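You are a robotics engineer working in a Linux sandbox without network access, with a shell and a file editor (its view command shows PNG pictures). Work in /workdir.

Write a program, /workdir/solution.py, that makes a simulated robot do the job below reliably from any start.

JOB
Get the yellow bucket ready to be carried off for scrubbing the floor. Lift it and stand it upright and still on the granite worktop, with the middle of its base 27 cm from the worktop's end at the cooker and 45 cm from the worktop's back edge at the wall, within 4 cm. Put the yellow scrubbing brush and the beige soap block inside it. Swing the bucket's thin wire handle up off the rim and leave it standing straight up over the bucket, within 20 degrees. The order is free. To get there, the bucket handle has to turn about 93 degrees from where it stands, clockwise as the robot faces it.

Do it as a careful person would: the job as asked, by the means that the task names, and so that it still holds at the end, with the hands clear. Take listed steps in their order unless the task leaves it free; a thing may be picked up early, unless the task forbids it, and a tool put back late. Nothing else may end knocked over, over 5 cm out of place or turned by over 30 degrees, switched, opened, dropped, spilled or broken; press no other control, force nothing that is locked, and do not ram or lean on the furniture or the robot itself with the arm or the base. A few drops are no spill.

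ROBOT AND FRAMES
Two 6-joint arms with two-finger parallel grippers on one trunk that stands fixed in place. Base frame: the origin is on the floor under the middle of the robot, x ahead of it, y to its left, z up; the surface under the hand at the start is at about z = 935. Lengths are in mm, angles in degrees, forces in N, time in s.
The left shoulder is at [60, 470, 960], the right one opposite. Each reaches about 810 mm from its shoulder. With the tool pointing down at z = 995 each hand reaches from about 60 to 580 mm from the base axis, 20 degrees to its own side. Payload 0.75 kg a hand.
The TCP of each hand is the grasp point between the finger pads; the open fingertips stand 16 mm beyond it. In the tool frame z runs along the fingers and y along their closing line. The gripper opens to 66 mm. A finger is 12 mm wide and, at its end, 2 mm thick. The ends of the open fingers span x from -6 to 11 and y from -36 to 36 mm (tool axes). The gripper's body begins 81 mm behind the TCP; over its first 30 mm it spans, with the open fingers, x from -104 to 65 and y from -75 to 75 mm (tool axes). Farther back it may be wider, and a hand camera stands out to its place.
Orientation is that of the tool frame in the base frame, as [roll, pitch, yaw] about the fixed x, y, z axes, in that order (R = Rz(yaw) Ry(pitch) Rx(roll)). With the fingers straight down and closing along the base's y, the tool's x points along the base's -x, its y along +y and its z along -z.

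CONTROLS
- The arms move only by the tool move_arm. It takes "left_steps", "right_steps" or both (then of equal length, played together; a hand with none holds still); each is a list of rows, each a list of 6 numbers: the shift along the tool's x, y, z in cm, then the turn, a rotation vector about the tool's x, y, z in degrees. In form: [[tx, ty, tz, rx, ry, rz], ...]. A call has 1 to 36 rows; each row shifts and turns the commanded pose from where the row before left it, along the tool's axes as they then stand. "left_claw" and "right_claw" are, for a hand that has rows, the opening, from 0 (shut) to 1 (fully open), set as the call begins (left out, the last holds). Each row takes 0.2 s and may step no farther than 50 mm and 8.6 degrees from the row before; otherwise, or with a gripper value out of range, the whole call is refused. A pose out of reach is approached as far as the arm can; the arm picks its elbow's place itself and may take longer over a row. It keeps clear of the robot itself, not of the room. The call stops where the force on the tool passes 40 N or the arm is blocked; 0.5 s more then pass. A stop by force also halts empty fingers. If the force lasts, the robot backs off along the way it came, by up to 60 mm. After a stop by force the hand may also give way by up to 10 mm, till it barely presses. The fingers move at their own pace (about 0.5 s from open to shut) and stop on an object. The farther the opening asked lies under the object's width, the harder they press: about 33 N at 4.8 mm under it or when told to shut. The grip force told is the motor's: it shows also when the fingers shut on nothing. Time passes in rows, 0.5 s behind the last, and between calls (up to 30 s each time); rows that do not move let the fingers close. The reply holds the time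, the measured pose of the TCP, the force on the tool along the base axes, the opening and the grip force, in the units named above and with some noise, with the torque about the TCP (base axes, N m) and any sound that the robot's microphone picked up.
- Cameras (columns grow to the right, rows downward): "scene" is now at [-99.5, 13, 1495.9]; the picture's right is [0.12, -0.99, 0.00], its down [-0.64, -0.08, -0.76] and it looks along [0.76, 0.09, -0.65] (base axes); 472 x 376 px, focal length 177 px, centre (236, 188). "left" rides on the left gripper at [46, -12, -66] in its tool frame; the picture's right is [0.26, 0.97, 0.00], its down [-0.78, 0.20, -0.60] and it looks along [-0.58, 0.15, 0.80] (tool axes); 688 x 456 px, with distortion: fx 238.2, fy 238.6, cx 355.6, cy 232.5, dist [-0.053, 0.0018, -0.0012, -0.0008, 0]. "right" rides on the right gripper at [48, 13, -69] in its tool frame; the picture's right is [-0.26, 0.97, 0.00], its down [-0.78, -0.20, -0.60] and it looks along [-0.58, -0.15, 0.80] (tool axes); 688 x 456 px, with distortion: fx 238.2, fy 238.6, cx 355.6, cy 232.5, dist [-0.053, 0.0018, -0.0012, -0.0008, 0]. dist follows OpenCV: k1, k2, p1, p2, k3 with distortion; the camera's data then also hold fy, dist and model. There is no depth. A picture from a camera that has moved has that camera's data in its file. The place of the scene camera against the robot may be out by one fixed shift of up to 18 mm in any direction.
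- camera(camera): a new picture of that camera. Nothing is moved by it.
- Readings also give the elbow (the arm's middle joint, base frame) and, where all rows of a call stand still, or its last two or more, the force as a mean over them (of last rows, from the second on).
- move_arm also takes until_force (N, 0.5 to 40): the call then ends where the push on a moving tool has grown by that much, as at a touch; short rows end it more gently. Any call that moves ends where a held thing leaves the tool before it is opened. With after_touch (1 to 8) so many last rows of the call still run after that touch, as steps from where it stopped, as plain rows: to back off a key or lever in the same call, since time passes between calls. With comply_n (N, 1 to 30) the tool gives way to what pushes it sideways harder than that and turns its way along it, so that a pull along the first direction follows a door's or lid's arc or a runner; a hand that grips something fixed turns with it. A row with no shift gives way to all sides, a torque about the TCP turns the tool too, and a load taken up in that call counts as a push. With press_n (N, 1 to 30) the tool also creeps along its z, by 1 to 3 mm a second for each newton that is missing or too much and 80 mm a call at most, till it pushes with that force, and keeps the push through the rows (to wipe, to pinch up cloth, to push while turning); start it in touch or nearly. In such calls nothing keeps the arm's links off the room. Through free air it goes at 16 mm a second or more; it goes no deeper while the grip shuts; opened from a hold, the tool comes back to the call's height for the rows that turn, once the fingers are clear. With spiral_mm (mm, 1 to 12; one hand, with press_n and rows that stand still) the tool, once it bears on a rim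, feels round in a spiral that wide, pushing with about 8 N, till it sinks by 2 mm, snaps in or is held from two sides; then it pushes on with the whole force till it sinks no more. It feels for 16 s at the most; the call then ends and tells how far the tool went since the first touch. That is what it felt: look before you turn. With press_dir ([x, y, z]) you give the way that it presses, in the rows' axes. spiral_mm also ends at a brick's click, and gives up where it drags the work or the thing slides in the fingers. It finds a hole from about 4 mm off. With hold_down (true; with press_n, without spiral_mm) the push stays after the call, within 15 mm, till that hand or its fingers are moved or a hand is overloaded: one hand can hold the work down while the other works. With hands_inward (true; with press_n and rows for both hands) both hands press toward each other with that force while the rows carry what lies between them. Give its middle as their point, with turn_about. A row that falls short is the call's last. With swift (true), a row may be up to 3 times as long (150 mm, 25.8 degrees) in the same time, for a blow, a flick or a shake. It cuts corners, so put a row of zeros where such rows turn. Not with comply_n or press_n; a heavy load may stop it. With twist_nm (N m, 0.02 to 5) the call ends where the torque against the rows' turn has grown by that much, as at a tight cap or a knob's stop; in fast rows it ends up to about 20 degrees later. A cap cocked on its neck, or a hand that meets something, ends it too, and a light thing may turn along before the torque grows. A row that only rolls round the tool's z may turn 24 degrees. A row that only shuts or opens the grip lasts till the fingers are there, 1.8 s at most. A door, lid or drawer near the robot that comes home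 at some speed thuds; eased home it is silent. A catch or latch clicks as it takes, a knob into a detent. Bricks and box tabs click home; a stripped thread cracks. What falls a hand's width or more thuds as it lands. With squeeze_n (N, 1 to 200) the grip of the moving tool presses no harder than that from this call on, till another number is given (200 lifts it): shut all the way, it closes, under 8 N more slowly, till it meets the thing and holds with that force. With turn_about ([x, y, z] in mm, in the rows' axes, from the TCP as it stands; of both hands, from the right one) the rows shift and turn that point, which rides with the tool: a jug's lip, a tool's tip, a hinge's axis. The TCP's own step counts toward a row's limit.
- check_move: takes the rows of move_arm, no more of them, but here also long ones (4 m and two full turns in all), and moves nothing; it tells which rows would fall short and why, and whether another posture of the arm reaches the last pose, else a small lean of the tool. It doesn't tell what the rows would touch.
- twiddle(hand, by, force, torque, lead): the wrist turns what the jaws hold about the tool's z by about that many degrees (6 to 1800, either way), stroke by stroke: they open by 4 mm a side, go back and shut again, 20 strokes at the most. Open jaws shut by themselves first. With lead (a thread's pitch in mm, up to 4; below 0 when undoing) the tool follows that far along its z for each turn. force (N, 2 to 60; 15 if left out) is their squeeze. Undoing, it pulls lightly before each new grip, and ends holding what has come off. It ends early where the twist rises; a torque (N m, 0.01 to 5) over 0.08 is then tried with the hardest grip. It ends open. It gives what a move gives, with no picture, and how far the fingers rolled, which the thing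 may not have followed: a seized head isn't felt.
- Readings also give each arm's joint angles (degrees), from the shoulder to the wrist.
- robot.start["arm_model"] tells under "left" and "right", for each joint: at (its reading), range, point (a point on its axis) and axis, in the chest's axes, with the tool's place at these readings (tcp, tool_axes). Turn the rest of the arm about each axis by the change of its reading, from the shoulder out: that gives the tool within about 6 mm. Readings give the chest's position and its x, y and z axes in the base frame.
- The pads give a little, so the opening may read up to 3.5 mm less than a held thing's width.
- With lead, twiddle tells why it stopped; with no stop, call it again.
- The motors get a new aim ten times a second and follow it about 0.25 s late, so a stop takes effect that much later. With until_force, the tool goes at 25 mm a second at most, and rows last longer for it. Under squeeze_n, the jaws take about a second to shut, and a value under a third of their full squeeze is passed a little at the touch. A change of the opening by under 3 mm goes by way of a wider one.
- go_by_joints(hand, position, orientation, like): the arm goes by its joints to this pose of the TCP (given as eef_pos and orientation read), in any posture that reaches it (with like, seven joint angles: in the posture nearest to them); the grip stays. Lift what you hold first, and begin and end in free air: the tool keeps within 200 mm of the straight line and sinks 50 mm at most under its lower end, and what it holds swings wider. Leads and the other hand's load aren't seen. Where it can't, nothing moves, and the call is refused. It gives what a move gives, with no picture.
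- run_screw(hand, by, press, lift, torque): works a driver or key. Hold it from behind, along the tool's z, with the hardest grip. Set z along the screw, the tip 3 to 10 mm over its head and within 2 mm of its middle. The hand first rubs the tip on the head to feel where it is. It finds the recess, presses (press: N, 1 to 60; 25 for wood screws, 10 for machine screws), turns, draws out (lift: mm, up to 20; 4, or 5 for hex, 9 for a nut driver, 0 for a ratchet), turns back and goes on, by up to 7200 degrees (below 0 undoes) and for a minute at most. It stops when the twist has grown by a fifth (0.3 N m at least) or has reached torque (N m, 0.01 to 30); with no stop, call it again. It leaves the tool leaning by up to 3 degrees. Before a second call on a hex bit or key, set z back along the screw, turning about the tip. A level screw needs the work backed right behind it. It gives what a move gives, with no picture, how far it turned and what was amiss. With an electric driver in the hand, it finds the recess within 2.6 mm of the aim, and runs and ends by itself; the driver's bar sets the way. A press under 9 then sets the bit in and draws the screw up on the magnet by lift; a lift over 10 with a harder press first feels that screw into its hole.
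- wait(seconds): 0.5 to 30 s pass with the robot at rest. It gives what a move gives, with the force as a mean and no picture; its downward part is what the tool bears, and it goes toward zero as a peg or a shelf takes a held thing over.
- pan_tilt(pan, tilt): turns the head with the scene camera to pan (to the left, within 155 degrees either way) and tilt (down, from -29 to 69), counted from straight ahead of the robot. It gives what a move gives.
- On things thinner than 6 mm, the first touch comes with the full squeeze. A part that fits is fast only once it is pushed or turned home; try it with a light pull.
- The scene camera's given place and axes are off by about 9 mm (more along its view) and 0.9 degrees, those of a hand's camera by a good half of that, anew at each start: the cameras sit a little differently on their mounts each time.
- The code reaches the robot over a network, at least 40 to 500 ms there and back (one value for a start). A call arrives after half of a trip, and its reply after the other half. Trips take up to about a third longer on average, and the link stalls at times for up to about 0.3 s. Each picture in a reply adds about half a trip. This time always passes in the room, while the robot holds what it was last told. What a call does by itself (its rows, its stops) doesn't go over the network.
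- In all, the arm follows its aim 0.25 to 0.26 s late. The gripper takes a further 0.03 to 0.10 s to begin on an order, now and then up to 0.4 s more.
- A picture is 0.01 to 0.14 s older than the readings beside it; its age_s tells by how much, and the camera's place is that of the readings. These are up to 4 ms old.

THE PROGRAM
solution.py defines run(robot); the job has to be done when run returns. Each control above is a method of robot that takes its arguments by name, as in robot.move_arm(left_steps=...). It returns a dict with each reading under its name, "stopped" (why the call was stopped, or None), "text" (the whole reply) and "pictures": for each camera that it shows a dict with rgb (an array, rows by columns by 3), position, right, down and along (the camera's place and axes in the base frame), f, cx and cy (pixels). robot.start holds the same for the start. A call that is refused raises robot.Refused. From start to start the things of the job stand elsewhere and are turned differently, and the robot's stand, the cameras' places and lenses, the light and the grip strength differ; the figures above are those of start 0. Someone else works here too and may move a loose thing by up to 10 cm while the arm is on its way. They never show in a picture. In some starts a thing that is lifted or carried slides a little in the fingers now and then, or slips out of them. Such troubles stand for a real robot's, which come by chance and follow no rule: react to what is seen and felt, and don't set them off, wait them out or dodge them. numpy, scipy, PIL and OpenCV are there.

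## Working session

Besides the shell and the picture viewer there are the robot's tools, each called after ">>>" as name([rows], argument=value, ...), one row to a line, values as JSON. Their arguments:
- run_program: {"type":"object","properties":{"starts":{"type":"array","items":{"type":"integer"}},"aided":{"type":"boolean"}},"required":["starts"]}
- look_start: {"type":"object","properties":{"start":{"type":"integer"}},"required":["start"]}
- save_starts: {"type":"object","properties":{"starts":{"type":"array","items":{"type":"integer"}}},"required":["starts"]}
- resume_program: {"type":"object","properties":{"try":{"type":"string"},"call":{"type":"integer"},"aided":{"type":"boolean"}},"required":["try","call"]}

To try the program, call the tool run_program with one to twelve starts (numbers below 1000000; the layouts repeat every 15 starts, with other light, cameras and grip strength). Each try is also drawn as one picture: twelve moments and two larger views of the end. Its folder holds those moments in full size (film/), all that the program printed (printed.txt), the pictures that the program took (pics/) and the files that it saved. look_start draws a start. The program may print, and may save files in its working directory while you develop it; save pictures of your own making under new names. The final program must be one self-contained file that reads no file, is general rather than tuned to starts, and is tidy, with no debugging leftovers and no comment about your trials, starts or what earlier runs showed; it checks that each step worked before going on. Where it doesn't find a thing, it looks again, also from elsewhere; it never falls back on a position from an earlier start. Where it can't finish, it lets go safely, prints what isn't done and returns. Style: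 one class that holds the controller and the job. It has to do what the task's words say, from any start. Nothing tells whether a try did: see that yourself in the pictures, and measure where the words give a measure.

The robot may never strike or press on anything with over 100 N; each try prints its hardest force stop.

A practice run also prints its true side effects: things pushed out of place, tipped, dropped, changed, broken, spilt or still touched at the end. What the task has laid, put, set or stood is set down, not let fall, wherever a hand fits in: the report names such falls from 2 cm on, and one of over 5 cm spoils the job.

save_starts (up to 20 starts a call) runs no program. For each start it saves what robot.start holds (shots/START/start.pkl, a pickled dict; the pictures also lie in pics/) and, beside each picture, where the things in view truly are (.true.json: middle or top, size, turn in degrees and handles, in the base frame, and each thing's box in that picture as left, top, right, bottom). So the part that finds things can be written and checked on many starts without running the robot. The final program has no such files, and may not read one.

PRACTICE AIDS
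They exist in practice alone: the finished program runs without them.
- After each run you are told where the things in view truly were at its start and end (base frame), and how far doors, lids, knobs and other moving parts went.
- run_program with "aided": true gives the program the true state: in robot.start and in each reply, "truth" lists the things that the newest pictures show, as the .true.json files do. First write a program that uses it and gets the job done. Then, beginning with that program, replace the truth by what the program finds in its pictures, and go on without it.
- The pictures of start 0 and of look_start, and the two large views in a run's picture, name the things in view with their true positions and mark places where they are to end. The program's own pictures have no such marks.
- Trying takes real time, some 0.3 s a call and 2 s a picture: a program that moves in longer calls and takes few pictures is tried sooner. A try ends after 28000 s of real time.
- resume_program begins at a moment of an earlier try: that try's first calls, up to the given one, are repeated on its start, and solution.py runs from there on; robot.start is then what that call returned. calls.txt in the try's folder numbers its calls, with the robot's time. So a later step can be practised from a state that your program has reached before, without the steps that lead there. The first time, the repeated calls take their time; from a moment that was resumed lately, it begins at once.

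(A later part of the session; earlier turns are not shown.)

```bash
cd /workdir/dev; wc -l main.py; sed -n 1,420p main.py
```

```text
1151 main.py
"""Puts the soap and the brush in the bucket, raises its handle and stands it at its place on the worktop.

The empty bucket is first carried by its rim to where the left hand can reach its floor, with the handle
turned towards that hand. It is loaded there, the handle is swung up, and it is carried to its place by it.
Lengths are in mm and angles in degrees; a pose is a position and a matrix of tool axes.
"""
import itertools
import math
from types import SimpleNamespace

import cv2
import numpy as np
from scipy.spatial.transform import Rotation

UP = np.array([0.0, 0.0, 1.0])
SHOULDER = {"left": np.array([60.0, 470.0, 960.0]), "right": np.array([60.0, -470.0, 960.0])}
UPPER_ARM, FOREARM, HAND, ELBOW_KINK = 305.9, 300.0, 199.7, 11.31
FINGERTIP, FULLY_OPEN = 16.0, 66.0

TABLE, WORKTOP_DEPTH, WORKTOP_THICKNESS = 949.0, 615.0, 30.0
FROM_END, FROM_BACK, PLACE_TOLERANCE = 270.0, 450.0, 40.0

FLOOR, PIVOT, RIM = 3.0, 196.0, 212.0
HANDLE_RADIUS, GRIP_RADIUS = 117.0, 7.0
HANDLE_AT_REST, HANDLE_HOOKED, HANDLE_PINCHED = 93.0, 58.0, 45.0
AROUND = np.arange(0.0, 360.0, 3.0)
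LIFT, DROOP = 35.0, 8.0
GENTLY, FIRMLY = 4.0, 200.0
HEAD_TURNS = [(0.0, 40.0), (18.0, 45.0), (-15.0, 35.0), (5.0, 30.0)]
MOST_STEPS = 24


class Trouble(Exception):
    """A step did not work out; the job looks again and goes on from what it sees."""


class Awkward(Trouble):
    """A step cannot be done while the bucket stands as it does."""


# Geometry

def unit(v):
    return np.asarray(v, float) / np.linalg.norm(v)


def way_to(azimuth):
    return np.array([math.cos(math.radians(azimuth)), math.sin(math.radians(azimuth)), 0.0])


def azimuth_of(v):
    return math.degrees(math.atan2(v[1], v[0]))


def apart(a, b):
    return math.hypot(a[0] - b[0], a[1] - b[1])


def at_height(place, height):
    return np.array([place[0], place[1], height])


def wrap(angle, period=360.0):
    return (angle + period / 2) % period - period / 2


def rot_y(angle):
    c, s = math.cos(math.radians(angle)), math.sin(math.radians(angle))
    return np.array([[c, 0.0, s], [0.0, 1.0, 0.0], [-s, 0.0, c]])


def rot_z(angle):
    c, s = math.cos(math.radians(angle)), math.sin(math.radians(angle))
    return np.array([[c, -s, 0.0], [s, c, 0.0], [0.0, 0.0, 1.0]])


def rot_vector(degrees):
    return cv2.Rodrigues(np.radians(np.asarray(degrees, float)))[0]


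def turn_of(matrix):
    return Rotation.from_matrix(matrix).as_rotvec(degrees=True)


def tool(heading, lean, sideways=0.0):
    """Tool axes with the fingers down, leaning towards a heading and to its left, and closing across it."""
    return rot_vector(way_to(heading) * sideways) @ rot_z(heading) @ rot_y(180.0 - lean)


def tool_from(fingers, closing):
    z = unit(fingers)
    y = unit(closing - z * (z @ closing))
    return np.column_stack([np.cross(y, z), y, z])


def backed(pose, distance):
    return pose[0] - distance * pose[1][:, 2], pose[1]


def raised(pose, height):
    return pose[0] + height * UP, pose[1]


def between(start, way, step, turn):
    """The poses along straight lines from start through way, at most step mm and turn degrees apart."""
    poses, (p0, r0) = [], start
    for p1, r1 in way:
        swing = turn_of(r0.T @ r1)
        count = max(1, math.ceil(max(np.linalg.norm(p1 - p0) / step, np.linalg.norm(swing) / turn)))
        poses += [(p0 + (p1 - p0) * k / count, r0 @ rot_vector(swing * k / count)) for k in range(1, count + 1)]
        p0, r0 = p1, r1
    return poses


# The arm

def joints_for(hand, position, axes):
    """Waist, shoulder, elbow, forearm roll, wrist pitch and spin; the arm is stretched for a pose out of reach."""
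    x, y, z = position - HAND * axes[:, 2] - SHOULDER[hand]
    span = min(max(math.sqrt(x * x + y * y + z * z), 50.0), UPPER_ARM + FOREARM - 0.01)
    waist = math.degrees(math.atan2(y, x))
    line = math.atan2(math.hypot(x, y), z)
    upper = math.degrees(line - math.acos((UPPER_ARM ** 2 + span ** 2 - FOREARM ** 2) / (2 * UPPER_ARM * span)))
    fore = math.degrees(line + math.acos((FOREARM ** 2 + span ** 2 - UPPER_ARM ** 2) / (2 * FOREARM * span)))
    m = (rot_z(waist) @ rot_y(fore)).T @ axes
    wrist = [math.atan2(m[1, 2], m[0, 2]), math.acos(max(-1.0, min(1.0, m[2, 2]))), math.atan2(m[2, 1], -m[2, 0])]
    return np.array([waist, upper - ELBOW_KINK, fore - upper + ELBOW_KINK, *np.degrees(wrist)])


def pose_for(hand, q):
    upper, fore = rot_z(q[0]) @ rot_y(q[1] + ELBOW_KINK), rot_z(q[0]) @ rot_y(q[1] + q[2])
    axes = fore @ rot_z(q[3]) @ rot_y(q[4]) @ rot_z(q[5])
    return SHOULDER[hand] + UPPER_ARM * upper[:, 2] + FOREARM * fore[:, 2] + HAND * axes[:, 2], axes


def ease(hand, *poses):
    """How far, in degrees, a run of poses keeps from the joints' limits, the stretched arm and the straight wrist."""
    least, spin = 99.0, None
    for pose in poses:
        q = joints_for(hand, *pose)
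        if spin is not None and abs(q[5] - spin) > 180.0:
            return -99.0
        spin = q[5]
        least = min(least, q[1] + 60.0, q[2] - 28.0, 165.0 - q[2], 100.0 - abs(q[3]), q[4] - 12.0, 119.0 - q[4], 165.0 - abs(spin))
    return least


def detours(hand, pose):
    """Joint angles by way of which the arm may leave or near a pose: above it, nearer the shoulder, or folded up."""
    q = joints_for(hand, *pose)
    inward = -way_to(q[0])
    shifts = (110.0 * UP, 240.0 * UP + 50.0 * inward, 20.0 * UP + 170.0 * inward, -110.0 * pose[1][:, 2])
    shifted = [(pose[0] + shift, pose[1]) for shift in shifts]
    postures = ((5.0, 45.0, 0.0, 85.0), (-35.0, 115.0, 0.0, 80.0), (-35.0, 85.0, 0.0, 85.0))
    return ([joints_for(hand, *other) for other in shifted if ease(hand, other) > -2.0]
            + [np.r_[q[0], posture, q[5]] for posture in postures])


def hand_points(opening):
    """Points on the hand's outer edges in tool axes: fingers, body, camera and sensor block."""
    w = opening / 2
    chains = [[(6, w, 16), (25, w + 25, -45), (25, w + 42, -81), (30, 50, -115), (25, 25, -200)],
              [(-4, w, 16), (-22, w + 25, -45), (-22, w + 42, -81), (-30, 50, -115), (-25, 25, -200)],
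              [(63, 0, -76), (63, 25, -76), (63, 25, -111), (30, 25, -150)],
              [(-30, 21, -81), (-104, 21, -88), (-104, 21, -135), (-30, 21, -150)]]
    half = np.vstack([np.linspace(a, b, 5) for chain in chains for a, b in zip(chain, chain[1:])])
    return np.vstack([half, half * [1, -1, 1]])


def arm_points(hand, pose, points):
    """Points given in tool axes, and the forearm's underside, in the base frame."""
    q = joints_for(hand, *pose)
    forearm = rot_z(q[0]) @ rot_y(q[1] + q[2])
    underside = np.linspace((24.0, 0.0, 0.0), (32.0, 0.0, -200.0), 12) @ forearm.T - HAND * pose[1][:, 2]
    return np.vstack([points @ pose[1].T, underside]) + pose[0]


# Shapes of the things, as convex parts standing on z = 0

def ring(radius, height, count=48):
    angle = np.arange(count) * 2 * np.pi / count
    return np.column_stack([radius * np.cos(angle), radius * np.sin(angle), np.full(count, float(height))])


def prism(half_outline, low, high, bevel):
    """A plate, mirrored about the x axis, with its top and bottom edges bevelled."""
    full = np.vstack([half_outline, np.array(half_outline) * [1, -1]])
    small = full * (1.0 - bevel / np.abs(full).max(0))
    levels = ((small, low), (full, low + bevel), (full, high - bevel), (small, high))
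    return np.vstack([np.insert(points, 2, z, axis=1) for points, z in levels])


def block_parts(length, width, height):
    x, y = length / 2, width / 2
    return [prism([(-x, y - 2.5), (-x + 2.5, y), (x - 2.5, y), (x, y - 2.5)], 0.0, height, 2.5)]


def brush_parts():
    """The plate and the loop to hold it by; the nose points along x."""
    plate = prism([(-80.5, 15), (-76.5, 21.5), (-70.5, 23.5), (41, 31.2), (57, 25.5), (78, 8), (81.5, 3)], 24.6, 37.4, 2.8)
    ball = np.vstack([ring(math.cos(a), math.sin(a), 8) for a in np.radians([-75, -35, 0, 35, 75])])
    oval = ball[:, [0, 2, 1]] * [8, 13, 8]
    loop = [oval + [x, 0, z] for x, z in ((58.5, 35), (47.5, 66), (36, 76), (-53.5, 76), (-64, 68), (-63.5, 35))]
    return [plate] + [np.vstack(pair) for pair in zip(loop, loop[1:])]


def bristle_ends():
    return np.array([(-76, 22, 0), (-76, -22, 0), (41, 30, 0), (41, -30, 0), (76, 0, 0)], float)


def bucket_parts():
    """Wall and lip; the spout points along -x and the handle rests along +x."""
    spout = 6.8 * np.exp(-((np.arange(96) * 3.75 - 180.0) / 12.0) ** 2)
    lip = [ring(radius + spout, height, 96) for radius, height in ((108.4, 204.3), (108.4, 210), (106.4, 212))]
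    return [np.vstack([ring(77.4, 0), ring(80.4, 4), ring(105, 205)]), np.vstack(lip)]


def grip_parts(angle):
    """The handle's white grip, on a bucket as above, with the handle at an angle from upright."""
    rings = np.vstack([ring(radius, end, 16) for radius, end in ((5.5, -30), (7, -28.5), (7, 28.5), (5.5, 30))])
    return [(rings[:, [0, 2, 1]] + HANDLE_RADIUS * UP) @ rot_y(angle).T + PIVOT * UP]


def finger_parts(opening, whole=False):
    """The two fingers in tool axes: their pointed halves, or with whole also their backs."""
    def section(x0, x1, y0, y1, z):
        return np.array([[x, opening / 2 + y, z] for x in (x0, x1) for y in (y0, y1)], float)

    parts = [np.vstack([section(-3.4, 6.8, 0.3, 1.2, 16), section(-21.6, 18.9, 4.8, 23.3, -40)])]
    if whole:
        parts.append(np.vstack([section(-22, 23, 4, 27, -38), section(-26, 30, 4, 34, -46), section(-26, 30, 4, 42, -60)]))
    return parts + [part * [1, -1, 1] for part in parts]


def gap_in_bucket(centre, points):
    """How far points that are meant to be in or over the bucket keep from its wall and rim."""
    x, y, z = (points - centre[:3]).T
    return np.maximum(75.6 + 0.127 * np.minimum(z, RIM) - np.hypot(x, y), z - RIM).min()


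def rim_pose(centre, side, lean, flip, droop=0.0):
    """Pinching the rim at an azimuth, the fingers lying in the wall and leaning along it, or making up for a droop."""
    wall = rot_z(side) @ rot_y(7.0 + droop)
    fingers = wall @ [0.0, math.sin(math.radians(lean)), -math.cos(math.radians(lean))]
    point = centre[:3] + (RIM - 4.0) * UP + 104.5 * way_to(side) + 14.0 * fingers
    return point, tool_from(fingers, flip * wall[:, 0])


def handle_pose(bucket, style, angle, depth=24.0, below=0.0):
    """The jaws round the handle's grip, which lies depth from their tips and below their middle.

    The style is how far the fingers point aside, and which of them is the upper one."""
    (skew, flip), side = style, rot_z(bucket[3])
    grip = bucket[:3] + PIVOT * UP + HANDLE_RADIUS * side @ rot_y(angle)[:, 2]
    frame = side @ rot_y(np.interp(angle, [0.0, 45.0, 72.0], [80.0, 65.0, 50.0])) @ rot_vector([skew, 0.0, 0.0])
    fingers, upper = -frame[:, 2], -frame[:, 0]
    return grip + (depth - FINGERTIP) * fingers + below * upper, tool_from(fingers, flip * upper)


def hook_poses(bucket, style):
    """The lower finger gets under the resting handle's grip and lifts it clear of the rim."""
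    on_pad = FULLY_OPEN / 2 - GRIP_RADIUS
    lifting = [handle_pose(bucket, style, angle, max(52.0 - angle / 1.8, 11.0), on_pad)
               for angle in np.linspace(HANDLE_AT_REST, HANDLE_HOOKED, 6)]
    return [handle_pose(bucket, style, HANDLE_AT_REST, 0.0, on_pad - 13.0)] + lifting


def arc_poses(bucket, style):
    """The jaws go with the handle's grip from where it leans towards them to where it stands, bearing on it a little."""
    return [handle_pose(bucket, style, HANDLE_PINCHED * (1.0 - share), below=-4.0 * share) for share in np.linspace(0, 1, 7)]


# Pictures

def view_of(picture, by_hand):
    u, _, vt = np.linalg.svd(np.column_stack([picture["right"], picture["down"], picture["along"]]))
    rgb, eye = np.asarray(picture["rgb"], np.float32), np.array(picture["position"], float)
    return SimpleNamespace(
        rgb=rgb, by_hand=by_hand, eye=eye, tcp=eye, axes=u @ vt, free=np.ones(rgb.shape[:2], np.float32),
        focal=np.array([picture["f"], picture.get("fy", picture["f"])]), centre=np.array([picture["cx"], picture["cy"]]),
        dist=np.array(picture.get("dist", np.zeros(5)), float))


def project(view, points):
    local = (np.asarray(points, float) - view.eye) @ view.axes
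    depth = np.maximum(local[..., 2], 0.4 * np.linalg.norm(local[..., :2], axis=-1) + 1e-6)
    x, y = local[..., 0] / depth, local[..., 1] / depth
    k1, k2, p1, p2, k3 = view.dist
    r2 = x * x + y * y
    radial = 1 + r2 * (k1 + r2 * (k2 + r2 * k3))
    bent = [x * radial + 2 * p1 * x * y + p2 * (r2 + 2 * x * x), y * radial + p1 * (r2 + 2 * y * y) + 2 * p2 * x * y]
    return np.stack(bent, -1) * view.focal + view.centre


def sample(image, pixels):
    """The image's values at a grid of pixels; 0 beyond its borders."""
    pixels = np.asarray(pixels, np.float32)
    return cv2.remap(image, np.ascontiguousarray(pixels[..., 0]), np.ascontiguousarray(pixels[..., 1]), cv2.INTER_LINEAR)


def covered(view, parts, margin):
    """The pixels that convex parts cover, widened by a margin."""
    mask = np.zeros(view.free.shape, np.uint8)
    for part in parts:
        cv2.fillConvexPoly(mask, cv2.convexHull(project(view, part).round().astype(np.int32)), 1)
    return cv2.dilate(mask, np.ones((2 * margin + 1,) * 2))


def as_seen(view, parts, x):
    """Parts set at x[:3] and turned by x[3], as they look to a camera whose hand is tilted by x[4:6] unread."""
    turn, tilt = rot_z(x[3]), rot_vector([x[4], x[5], 0.0])
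    return [(part @ turn.T + x[:3] - view.tcp) @ tilt + view.tcp for part in parts]


def granite_samples(view):
    x, y = np.meshgrid(np.arange(360.0, 680.0, 8), np.arange(-150.0, 560.0, 8))
    pixels = project(view, np.dstack([x, y, np.full_like(x, TABLE)]))
    colours = sample(cv2.GaussianBlur(view.rgb, (0, 0), 1.5), pixels).reshape(-1, 3)
    red, green, blue = colours.T
    return colours[(green > 60) & (blue > 0.6 * green) & (blue < 0.95 * green) & (red < 1.3 * green)]


def tint(view, granite):
    """Adds each pixel's brightness, redness and blueness, all 1 on the granite, and its warmth, 0 there."""
    rgb = cv2.GaussianBlur(view.rgb, (0, 0), 0.6) / np.float32(granite) + 0.03
    view.light, view.red, view.blue = rgb[..., 1], rgb[..., 0] / rgb[..., 1], rgb[..., 2] / rgb[..., 1]
    view.warmth = view.light * (1.0 - view.blue) + 0.15 * (np.minimum(view.light, 1.0) - 1.0)


def all_of(*margins):
    """A score for each pixel: +1 where all margins are well above 0, -1 where one is well below."""
    return np.clip(np.minimum.reduce(margins), -1.0, 1.0)


def yellow_score(view):
    yellow = np.maximum((0.56 - view.blue) / 0.15, (view.warmth - 0.4) / 0.12)
    return all_of(yellow, (1.30 - 0.12 * view.blue - view.red) / 0.04, (view.light - 0.33) / 0.12)


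def beige_score(view):
    return all_of((view.warmth - 0.12) / 0.06, (0.54 - view.warmth) / 0.06, (1.22 - view.red) / 0.04)


def granite_score(view):
    light, red, blue = (cv2.GaussianBlur(image, (0, 0), 0.7) for image in (view.light, view.red, view.blue))
    return all_of((0.06 - np.abs(red - 1.0)) / 0.03, (0.16 - np.abs(blue - 0.98)) / 0.08, (light - 0.4) / 0.15)


def white_score(view):
    return all_of((view.blue - 0.65) / 0.15, (view.light - 0.4) / 0.15)


def finger_score(view):
    return all_of((0.45 - cv2.medianBlur(view.light * np.maximum(view.red, 1.0), 3)) / 0.2)


def outline(parts, eye, count):
    """Points on the silhouette of convex parts seen from eye: the two corners each lies between, and its share."""
    corners = np.vstack(parts) - eye
    along = unit((corners / np.linalg.norm(corners, axis=1)[:, None]).mean(0))
    local = corners @ tool_from(along, np.cross(along, [0.31, 0.77, 0.56]))
    flat = local[:, :2] / np.maximum(local[:, 2:], 1.0)
    firsts = np.cumsum([0] + [len(part) for part in parts])
    hulls = [a + cv2.convexHull(flat[a:b].astype(np.float32), returnPoints=False).ravel() for a, b in zip(firsts, firsts[1:])]
    sight = local / np.linalg.norm(local, axis=1)[:, None]
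    runs = [np.r_[0, np.cumsum(np.linalg.norm(sight[np.roll(h, -1)] - sight[h], axis=1))] for h in hulls]
    gap = sum(run[-1] for run in runs) / count
    found = []
    for hull, run in zip(hulls, runs):
        at = np.interp(np.arange(gap / 2, run[-1], gap), run, np.arange(len(run)))
        a, b, share = hull[at.astype(int)], np.roll(hull, -1)[at.astype(int)], at % 1.0
        point = local[a] + (local[b] - local[a]) * share[:, None]
        point = point[:, :2] / np.maximum(point[:, 2:], 1.0)
        free = np.ones(len(a), bool)
        for other in hulls:
            if other is not hull:
                edge, to = flat[np.roll(other, -1)] - flat[other], point[:, None] - flat[other]
                free &= (edge[:, 0] * to[..., 1] - edge[:, 1] * to[..., 0]).min(1) < 0
        found.append((a[free], b[free], share[free]))
    return [np.concatenate(column) for column in zip(*found)]


def find_edges(score, pixels, normals, reach, band):
    """Along each normal, the offset at which the score steps from +1 to -1 (else nan), and whether it is in view."""
    steps = np.arange(-reach - band, reach + band + 1.0)
    profile = sample(score, pixels[:, None] + normals[:, None] * steps[:, None])
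    total = np.cumsum(np.insert(profile, 0, 0.0, axis=1), axis=1)
    at = np.arange(band, len(steps) - band)
    inside, outside = (total[:, at] - total[:, at - band]) / band, (total[:, at + 1 + band] - total[:, at + 1]) / band
    strength, is_edge = inside - outside, (inside > 0.35) & (outside < -0.35)
    best = np.argmax(strength * is_edge - 0.4 * np.abs(steps[at]) / reach, axis=1)
    row, inner = np.arange(len(pixels)), np.clip(best, 1, len(at) - 2)
    low, mid, high = strength[row, inner - 1], strength[row, inner], strength[row, inner + 1]
    offset = steps[at][inner] + np.clip((high - low) / np.maximum(2 * (2 * mid - low - high), 1e-3), -1, 1)
    seen = (np.abs(profile[:, reach:reach + 2 * band + 1]) > 0.02).mean(1) > 0.8
    return np.where(is_edge[row, best], offset, np.nan), seen


def match_outline(view, score, parts, reach, count=300):
    a, b, share = outline(parts, view.eye, count)
    corners = np.vstack(parts)
    edge = corners[b] - corners[a]
    points = corners[a] + edge * share[:, None]
    pixels = project(view, points)
    along = project(view, points + 0.2 * edge / np.linalg.norm(edge, axis=1)[:, None]) - pixels
    normals = along[:, ::-1] * [1, -1] / np.maximum(np.linalg.norm(along, axis=1), 1e-9)[:, None]
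    offset, seen = find_edges(score, pixels, normals, reach, 4 if view.by_hand else 2)
    return SimpleNamespace(a=a, b=b, share=share, pixels=pixels, normals=normals, offset=offset, seen=seen)


def fit_outline(view, score, parts_at, guess, spread, reaches):
    """Fits the numbers x of a model so that the silhouette of parts_at(x) lies on the score's edges.

    The quality is the share of the outline in view that then matches, and less if little is in view."""
    guess, spread = np.array(guess, float), np.asarray(spread, float)
    x = guess.copy()
    grain = max(1.0, 0.9 * view.focal[0] / np.linalg.norm(np.vstack(parts_at(x)).mean(0) - view.eye))
    for reach in reaches:
        m = match_outline(view, score, parts_at(x), reach)
        ok = ~np.isnan(m.offset)
```

```bash
cd /workdir/dev; sed -n 420,800p main.py
```

```text
        ok = ~np.isnan(m.offset)
        if ok.sum() < 8:
            return SimpleNamespace(x=x, quality=0.0)
        aim = (m.pixels[ok] * m.normals[ok]).sum(1) + m.offset[ok]

        def misses(values):
            corners = np.vstack(parts_at(values))
            a, b = corners[m.a[ok]], corners[m.b[ok]]
            return (project(view, a + (b - a) * m.share[ok, None]) * m.normals[ok]).sum(1) - aim

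        miss = misses(x)
        slopes = np.column_stack([(misses(x + 0.05 * d) - miss) / 0.05 for d in np.eye(len(x))])
        change = np.zeros(len(x))
        for scale in np.maximum(np.array([0.8, 0.5, 0.3, 0.25]) * reach, grain):
            weight = 30.0 / max(ok.sum(), 30) / (scale ** 2 + (miss + slopes @ change) ** 2)
            normal = (slopes.T * weight) @ slopes + np.diag(spread ** -2.0)
            change = -np.linalg.solve(normal, slopes.T @ (weight * miss) + (x - guess) / spread ** 2)
        x = x + change
    m = match_outline(view, score, parts_at(x), 4)
    close = np.abs(m.offset) < 1.5 + grain
    return SimpleNamespace(x=x, quality=np.sum(1.0 - np.abs(m.offset[close]) / grain / 10.0) / max((m.seen | close).sum(), 50))


def likely_places(view, score, parts, yaws, low, high, count):
    """The places and turns, within a box on the worktop, where the parts would cover most of the score."""
    random, points = np.random.default_rng(0), []
    sizes = np.array([np.prod(np.sort(np.ptp(part, axis=0))[1:]) for part in parts])
    for part, share in zip(parts, sizes / sizes.sum()):
        a, b = part[random.integers(len(part), size=(2, math.ceil(60 * share)))]
        points.append(0.9 * (a + (b - a) * random.random((len(a), 1)) ** 3) + 0.1 * part.mean(0))
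    grid = np.stack(np.meshgrid(np.arange(low[0], high[0], 10.0), np.arange(low[1], high[1], 10.0), [TABLE]), -1).reshape(-1, 3)
    cover = np.array([sample(score, project(view, grid[:, None] + np.vstack(points) @ rot_z(yaw).T)).mean(1) for yaw in yaws])
    places = []
    while len(places) < count and cover.max() > 0.1:
        turn, spot = np.unravel_index(np.argmax(cover), cover.shape)
        places.append(np.array([*grid[spot], yaws[turn], 0.0, 0.0]))
        cover[np.ix_(np.abs(wrap(yaws - yaws[turn])) < 40.0, np.linalg.norm(grid - grid[spot], axis=1) < 50.0)] = 0.0
    return places


def granite_edge(view, axis, places, along, height=TABLE):
    """Going through places on one base axis, where the granite ends; judged over a stretch along the other axis."""
    grid = np.meshgrid(places, along)[::1 - 2 * axis]
    pixels = project(view, np.dstack([*grid, np.full(grid[0].shape, height)]))
    seen = sample(view.free, pixels)
    profile = (sample(granite_score(view), pixels) * seen).sum(0) / np.maximum(seen.sum(0), 4.0)
    step = np.convolve(profile, np.r_[-np.ones(20), 0.0, np.ones(20)] / 20, "valid")
    if step.max() < 0.6:
        raise Trouble("an edge of the worktop is not to be seen")
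    return places[20 + np.argmax(step)]


def handle_votes(view, x):
    """For each azimuth of AROUND, how well a handle resting there explains what shows against the bucket's wall."""
    heights = np.arange(152.0, 201.0, 1.5)
    points = np.array(as_seen(view, [ring(114.0, z, len(AROUND)) for z in heights], np.r_[x[:3], 0.0, x[4:]]))
    pixels = project(view, points)
    pale = sample(view.blue, pixels)
    wall = np.median(pale[heights < 172], axis=0)
    above = pale[heights > 174] - wall
    sight = view.eye - points[-1]
    facing = (ring(1.0, 0.0, len(AROUND)) * sight).sum(1) / np.linalg.norm(sight[:, :2], axis=1)
    seen = (facing > 0.55) & (sample(view.free, pixels).min(0) > 0.9) & (wall < 0.55)
    wire, grip = seen * all_of((above.max(0) - 0.07) / 0.05), seen * all_of((above.sum(0) - 5.5) / 1.5)
    off = np.abs(wrap(AROUND[:, None] - AROUND))
    return (off < 91.0) @ wire + (off < 14.0) @ grip


def handle_stands(view, earlier, x):
    """Whether a view differs, where an upright handle has its grip, from all earlier ones with the handle down."""
    level = np.median(view.rgb)
    changes = [cv2.GaussianBlur(view.rgb - rgb * level / np.median(rgb), (0, 0), 0.7) for rgb in earlier]
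    change = np.abs(changes).mean(3).min(0) / level
    axis = np.linspace((0.0, -28.0, HANDLE_RADIUS), (0.0, 28.0, HANDLE_RADIUS), 11)
    grips = np.array(as_seen(view, [axis @ rot_y(angle).T + PIVOT * UP for angle in range(-14, 15, 2)], x))
    return np.minimum(sample(change, project(view, grips)), 0.3).mean(1).max() > 0.1


class BucketJob:
    def __init__(self, robot):
        self.robot = robot
        self.reading = robot.start
        self.home = {hand: self.pose(hand) for hand in SHOULDER}
        self.meant, self.told = dict(self.home), dict(self.home)
        self.sense = {hand: np.zeros(6) for hand in SHOULDER}
        self.trim = {hand: np.zeros(6) for hand in SHOULDER}
        self.tilt = {hand: np.zeros(2) for hand in SHOULDER}
        self.mount = {hand: SimpleNamespace(x=np.zeros(3), quality=0.0) for hand in SHOULDER}
        self.granite = {}
        self.load, self.held = [], None
        self.head_turns = itertools.cycle(HEAD_TURNS)

        self.bucket = SimpleNamespace(name="bucket", parts=bucket_parts(), score=yellow_score, x=None,
                                      spread=[30, 30, 5, 5, 3, 3])
        self.soap = SimpleNamespace(name="soap", parts=block_parts(85.0, 55.0, 38.0), score=beige_score, x=None, period=180.0,
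                                    spread=[20, 20, 3, 20, 1.2, 1.2], feet=np.zeros((0, 3)), grasp=27.0, width=55.0, sideways=0.8)
        self.brush = SimpleNamespace(name="brush", parts=brush_parts(), score=yellow_score, x=None, period=360.0,
                                     spread=[20, 20, 2, 20, 0.6, 0.6], feet=bristle_ends(), grasp=76.0, width=27.0, sideways=0.15)
        self.outside = [self.soap, self.brush]
        self.votes = np.zeros(len(AROUND))
        self.handle_up = False
        self.earlier = []
        self.front = self.goal = self.surveyed = None

    # Moving the arms

    def pose(self, hand):
        axes = Rotation.from_euler("xyz", self.reading[hand + "_orientation"], degrees=True).as_matrix()
        return np.array(self.reading[hand + "_eef_pos"], float), axes

    def opening(self, hand):
        return self.reading[hand + "_gripper_width"]

    def lead(self, hand, pose, q):
        """The pose to command so that the soft, sticking joints come to rest at the given one."""
        reach = apart(backed(pose, 100.0)[0], SHOULDER[hand]) / 500.0 - 0.8
        sag = np.array([0.0, 0.8 + 2.1 * reach, -0.05 - 1.1 * reach, 0.0, 0.23, 0.0])
        friction = np.array([0.14, 0.92 + 0.7 * reach, 0.48, 0.12, 0.23, 0.2])
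        return pose_for(hand, q - sag + friction * self.sense[hand] + self.trim[hand])

    def play(self, hand, aims, opening=None, **options):
        """Sends commanded poses as rows."""
        rows, (p, r) = [], self.told[hand]
        for p1, r1 in between(self.told[hand], aims, 48.0, 8.3):
            rows.append([float(v) for v in (*(r.T @ (p1 - p) / 10.0), *turn_of(r.T @ r1))])
            p, r = p1, r1
        if opening is not None:
            options[hand + "_claw"] = float(min(opening / FULLY_OPEN, 1.0))
        self.told[hand] = (p, r)
        for first in range(0, len(rows), 36):
            self.reading = self.robot.move_arm(**{hand + "_steps": rows[first:first + 36]}, **options)
            if self.reading["stopped"]:
                self.meant[hand] = self.told[hand] = self.pose(hand)
                self.trim[hand][:] = 0.0
                raise Trouble(self.reading["stopped"])

    def move(self, hand, *way, step=30.0, turn=7.0, within=None, **options):
        """Goes through the poses in straight lines; with within, settles that near the last one."""
        poses = between(self.meant[hand], way, step, turn)
        if ease(hand, *poses) < min(ease(hand, self.meant[hand]) - 2.0, -6.0):
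            raise Trouble(f"the {hand} hand cannot reach there")
        aims, extreme = [], joints_for(hand, *self.meant[hand])
        for pose in poses:
            q = joints_for(hand, *pose)
            change = wrap(q - extreme)
            moved = (np.abs(change) > 0.15) | (change * self.sense[hand] > 0)
            self.sense[hand][moved] = np.sign(change[moved])
            extreme = np.where(moved, q, extreme)
            aims.append(self.lead(hand, pose, q))
        self.meant[hand] = way[-1]
        self.play(hand, aims, **options)
        if within:
            self.settle(hand, within)

    def settle(self, hand, within):
        pose = self.meant[hand]
        goal = joints_for(hand, *pose)
        for _ in range(3):
            if not within < np.linalg.norm(self.pose(hand)[0] - pose[0]) < 15.0:
                return
            short = wrap(goal - joints_for(hand, *self.pose(hand)))
            off = np.abs(short) > np.array([0.06, 0.08, 0.12, 0.3, 0.25, 0.6])
            gain = np.where(short * self.sense[hand] < 0.0, 0.2, 0.8)
            self.sense[hand][off] = np.sign(short[off])
            self.trim[hand] = np.clip(self.trim[hand] + gain * short * off, -2.0, 2.0)
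            self.play(hand, [self.lead(hand, pose, goal)] * 2)

    def release(self, hand, opening):
        self.play(hand, [self.told[hand]] * 4, opening, squeeze_n=FIRMLY)

    def pinch(self, hand, force=FIRMLY):
        """Shuts the fingers. Returns how far apart they stay."""
        self.play(hand, [self.told[hand]] * (4 if force == FIRMLY else 8), 0.0, squeeze_n=force)
        return self.opening(hand)

    def gaps(self, hand, poses, points, ignore=None):
        """For each pose, how far the forearm and points in tool axes keep from the worktop and the things on it."""
        cloud = np.array([arm_points(hand, pose, points) for pose in poses])
        height = cloud[..., 2] - TABLE
        gaps = [height]
        for thing in self.outside:
            if thing is not ignore and thing is not self.held and thing.x is not None:
                size = np.abs(np.vstack(thing.parts)).max(0)
                gaps.append((np.abs((cloud - at_height(thing.x, TABLE)) @ rot_z(thing.x[3])) - size).max(2))
        if self.bucket.x is not None:
            radius = np.linalg.norm(cloud[..., :2] - self.bucket.x[:2], axis=2)
            top = PIVOT + HANDLE_RADIUS + GRIP_RADIUS if self.handle_up else RIM
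            gaps.append(np.maximum(radius - np.minimum(81.0 + 0.19 * height, 122.0), height - top))
        return np.min(gaps, axis=(0, 2))

    def travel(self, hand, pose, opening=None):
        """Goes to a pose by the joints, along the shortest of some routes that keeps well clear of things."""
        if ease(hand, pose) < -6.0:
            raise Trouble(f"the {hand} hand cannot reach there")
        ends, points = (self.meant[hand], pose), np.vstack([hand_points(FULLY_OPEN), *self.load])
        room = self.gaps(hand, ends, points)
        stops = [[joints_for(hand, *end), *detours(hand, end)] for end in ends]

        def leg(a, b):
            count = 2 + int(np.max(np.abs(b - a) / [3.0, 3.0, 3.5, 6.0, 6.0, 7.0]))
            poses = [pose_for(hand, q) for q in np.linspace(a, b, count)]
            wanted = np.min([[gap + 0.15 * np.linalg.norm(p - end[0]) for p, _ in poses] for gap, end in zip(room, ends)], 0)
            gaps = self.gaps(hand, poses, points)
            cost = count + 4.0 * max(np.max(np.minimum(wanted, 40.0) - gaps) - 3.0, 0.0)
            return SimpleNamespace(poses=poses[1:], cost=cost, gap=gaps.min())

        firsts, lasts = [leg(stops[0][0], q) for q in stops[0]], [leg(q, stops[1][0]) for q in stops[1]]
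        routes = [(first, leg(a, b), last) for a, first in zip(stops[0], firsts) for b, last in zip(stops[1], lasts)]
        route = min(routes, key=lambda legs: sum(part.cost for part in legs))
        if min(part.gap for part in route) < min(room.min() - 8.0, 10.0):
            raise Trouble(f"the {hand} hand has no clear way there")
        self.trim[hand][:] = 0.0
        self.move(hand, *[pose for part in route for pose in part.poses], step=45.0, turn=8.0, opening=opening)

    def back_off(self, hand, distance, rise=0.0):
        """Rises and draws the hand back along its fingers, as far as it can up to the distance."""
        for share in np.arange(1.0, 0.0, -0.1):
            risen = raised(self.meant[hand], rise * share)
            if ease(hand, risen, backed(risen, distance * share)) > -4.0:
                return self.move(hand, risen, backed(risen, distance * share), step=15.0)

    def go_home(self):
        for hand, pose in self.home.items():
            if np.linalg.norm(self.meant[hand][0] - pose[0]) > 5.0:
                self.travel(hand, pose)

    def levelled(self, hand, pose):
        """The pose to be read when the hand truly has the given one, by the tilt that its camera has shown."""
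        return pose[0], rot_vector([*-self.tilt[hand], 0.0]) @ pose[1]

    # Looking

    def look(self, camera):
        view = view_of(self.robot.camera(camera=camera)["pictures"][camera], camera in SHOULDER)
        samples = granite_samples(view)
        if len(samples) > max(len(self.granite.get(camera, [])), 250):
            self.granite[camera] = samples
        tint(view, np.median(self.granite.get(camera, self.granite["scene"]), axis=0))
        if view.by_hand:
            self.allow_for_hand(camera, view)
        else:
            points = np.vstack([hand_points(FULLY_OPEN), *self.load])
            view.free -= covered(view, [points @ axes.T + position for position, axes in self.meant.values()], 3)
        return view

    def allow_for_hand(self, hand, view):
        """Finds the camera's true place on the hand from the fingers, and masks them and what they hold."""
        view.tcp, axes = self.pose(hand)
        opening = self.opening(hand)

        def on_hand(parts):
            return [part @ axes.T + view.tcp for part in parts]

        if self.mount[hand].quality < 0.55 and opening > 45.0 and not self.load:
            fit = fit_outline(view, finger_score(view), lambda x: on_hand([part - x for part in finger_parts(opening)]),
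                              np.zeros(3), [6, 4, 6], (40, 24, 14, 8, 4))
            if fit.quality > max(self.mount[hand].quality, 0.35):
                self.mount[hand] = fit
        view.eye = view.eye + axes @ self.mount[hand].x
        dark = (view.light < 0.3) | (view.blue > 1.1) & (view.light < 0.8)
        fingers = cv2.dilate(covered(view, on_hand(finger_parts(opening, whole=True)), 12) & dark, np.ones((9, 9)))
        view.free = 1.0 - (fingers | covered(view, on_hand(self.load), 20)).astype(np.float32)

    def fit(self, view, thing, guesses):
        """The best fit of a thing's outline to a picture, starting from each guess, or None."""
        score = thing.score(view) * view.free
        if thing is not self.bucket:
            score *= 1 - covered(view, as_seen(view, self.bucket.parts, self.bucket.x), 2)
        spread, reaches = (thing.spread, (40, 20, 10, 5, 3)) if view.by_hand else ([30, 30, 1, thing.spread[3], 0.01, 0.01], (5, 3, 2))
        fits = [fit_outline(view, score, lambda x: as_seen(view, thing.parts, x), guess, spread, reaches) for guess in guesses]
        best = max(fits, key=lambda fit: fit.quality, default=None)
        return best if best is not None and best.quality > 0.45 else None

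    def search(self, view, thing, low=(290.0, -300.0), high=(800.0, 650.0)):
        if thing is self.bucket:
            yaws, count, score = np.array([self.handle_side()[0]]), 1, thing.score(view) * view.free
        else:
            yaws, count = np.arange(0.0, thing.period, 20.0), 5
            score = thing.score(view) * view.free * (1 - covered(view, as_seen(view, self.bucket.parts, self.bucket.x), 2))
        return likely_places(view, score, thing.parts, yaws, low, high, count)

    def handle_side(self):
        """The azimuth at which the handle rests, and how far that may be off."""
        weights = np.exp((self.votes - self.votes.max()) / 1.5)
        side = azimuth_of(weights @ ring(1.0, 0.0, len(AROUND)))
        return side, math.sqrt(weights @ wrap(AROUND - side) ** 2 / weights.sum())

    def note_handle(self, view):
        if not self.handle_up:
            self.votes = 0.8 * self.votes + handle_votes(view, self.bucket.x)
        self.bucket.x[3] = self.handle_side()[0]

    def note_turn(self, turn):
        self.votes = np.roll(self.votes, round(turn / 3.0))

    def note_fall(self, view):
        """Notes that the handle lies on the rim again, on one side or the other."""
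        side = self.handle_side()[0]
        self.handle_up, self.votes = False, np.maximum(self.votes, np.roll(self.votes, len(AROUND) // 2))
        self.note_handle(view)
        if abs(wrap(self.bucket.x[3] - side)) > 90.0:
            self.bucket.parts = [part @ rot_z(180.0) for part in self.bucket.parts]

    def find_bucket(self, view):
        found = self.fit(view, self.bucket, self.search(view, self.bucket))
        if found is None:
            raise Trouble("the bucket is not to be seen")
        return at_height(found.x, TABLE)

    def follow_bucket(self):
        """Looks from the head how far the bucket has moved, and moves what the hand knows of it along."""
        shift = self.find_bucket(self.look("scene")) - self.surveyed
        self.surveyed = self.surveyed + shift
        self.bucket.x[:3] += shift
        return np.linalg.norm(shift)

    def survey(self):
        """Finds the bucket, its goal and the things outside it from the head, which turns if it misses something."""
        for _ in HEAD_TURNS:
            try:
                return self.take_in(self.look("scene"))
            except Trouble as trouble:
                print("Looking again:", trouble)
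                pan, tilt = next(self.head_turns)
                self.reading, self.earlier = self.robot.pan_tilt(pan=pan, tilt=tilt), []
        raise Trouble("the head does not see enough of the worktop")

    def take_in(self, view):
        self.surveyed = self.find_bucket(view)
        self.bucket.x = np.r_[self.surveyed, self.handle_side()[0], 0.0, 0.0]
        if not self.handle_up:
            self.note_handle(view)
            self.earlier.append(view.rgb)
        elif self.earlier and not handle_stands(view, self.earlier, self.bucket.x):
            self.note_fall(view)
        view.free *= 1 - covered(view, as_seen(view, self.bucket.parts, self.bucket.x), 2)
        front = granite_edge(view, 0, np.arange(520.0, 150.0, -2.0), np.arange(0.0, 520.0, 8.0), TABLE - WORKTOP_THICKNESS)
        back = granite_edge(view, 0, np.arange(700.0, 1100.0, 2.0), np.arange(250.0, 520.0, 8.0))
        end = granite_edge(view, 1, np.arange(0.0, -400.0, -2.0), np.arange(front + 30.0, front + 500.0, 8.0))
        self.front = 0.9 * front + 0.1 * (back - WORKTOP_DEPTH)
        self.goal = np.array([self.front + WORKTOP_DEPTH - FROM_BACK, end - 3.0 + FROM_END, TABLE])
        for thing in self.outside:
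            if thing is not self.held:
                found = self.fit(view, thing, self.search(view, thing, (self.front + 10.0, end)))
                thing.x = found and found.x

    def look_closer(self, hand, thing):
        """Refits a thing from the hand's camera. Returns how far it is from where it was thought to be."""
        view, before = self.look(hand), thing.x
        guess = np.r_[before[:2], TABLE, before[3], self.tilt[hand]]
        if self.handle_up:
            view.free *= 1 - covered(view, as_seen(view, grip_parts(HANDLE_HOOKED), guess), 15)
        found = self.fit(view, thing, [guess])
        if found is None or found.quality < (0.6 if thing is self.bucket else 0.72):
            places = self.search(view, thing, before[:2] - 130.0, before[:2] + 130.0)
            other = self.fit(view, thing, [np.r_[place[:4], self.tilt[hand]] for place in places])
            if found is None or other is not None and other.quality > found.quality + 0.08:
                found = other
        if found is None:
            raise Trouble(f"the {thing.name} is not where it was")
        thing.x, self.tilt[hand] = found.x, found.x[4:]
        if thing is self.bucket:
            self.note_handle(view)
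            thing.x[2] += 0.3 * (TABLE - thing.x[2])
            return apart(before, found.x)
        return apart(before, found.x) + 0.5 * abs(wrap(before[3] - found.x[3], 180.0))

    def close_in(self, hand, thing, aim, stops, opening):
        """Nears the pose that aim gives along the fingers, correcting it by a look at each stop."""
        self.travel(hand, backed(self.levelled(hand, aim()), stops[0]), opening)
        if self.look_closer(hand, thing) > 55.0:
            raise Trouble(f"the {thing.name} has been moved")
        for last, stop in zip(stops, stops[1:]):
            pose = self.levelled(hand, aim())
            self.move(hand, backed(pose, last), backed(pose, stop), step=15.0, within=2.0)
            if self.look_closer(hand, thing) > 15.0:
                raise Trouble(f"the {thing.name} has been moved")

    # Bringing the bucket within reach

    def unfitness(self, spot):
```

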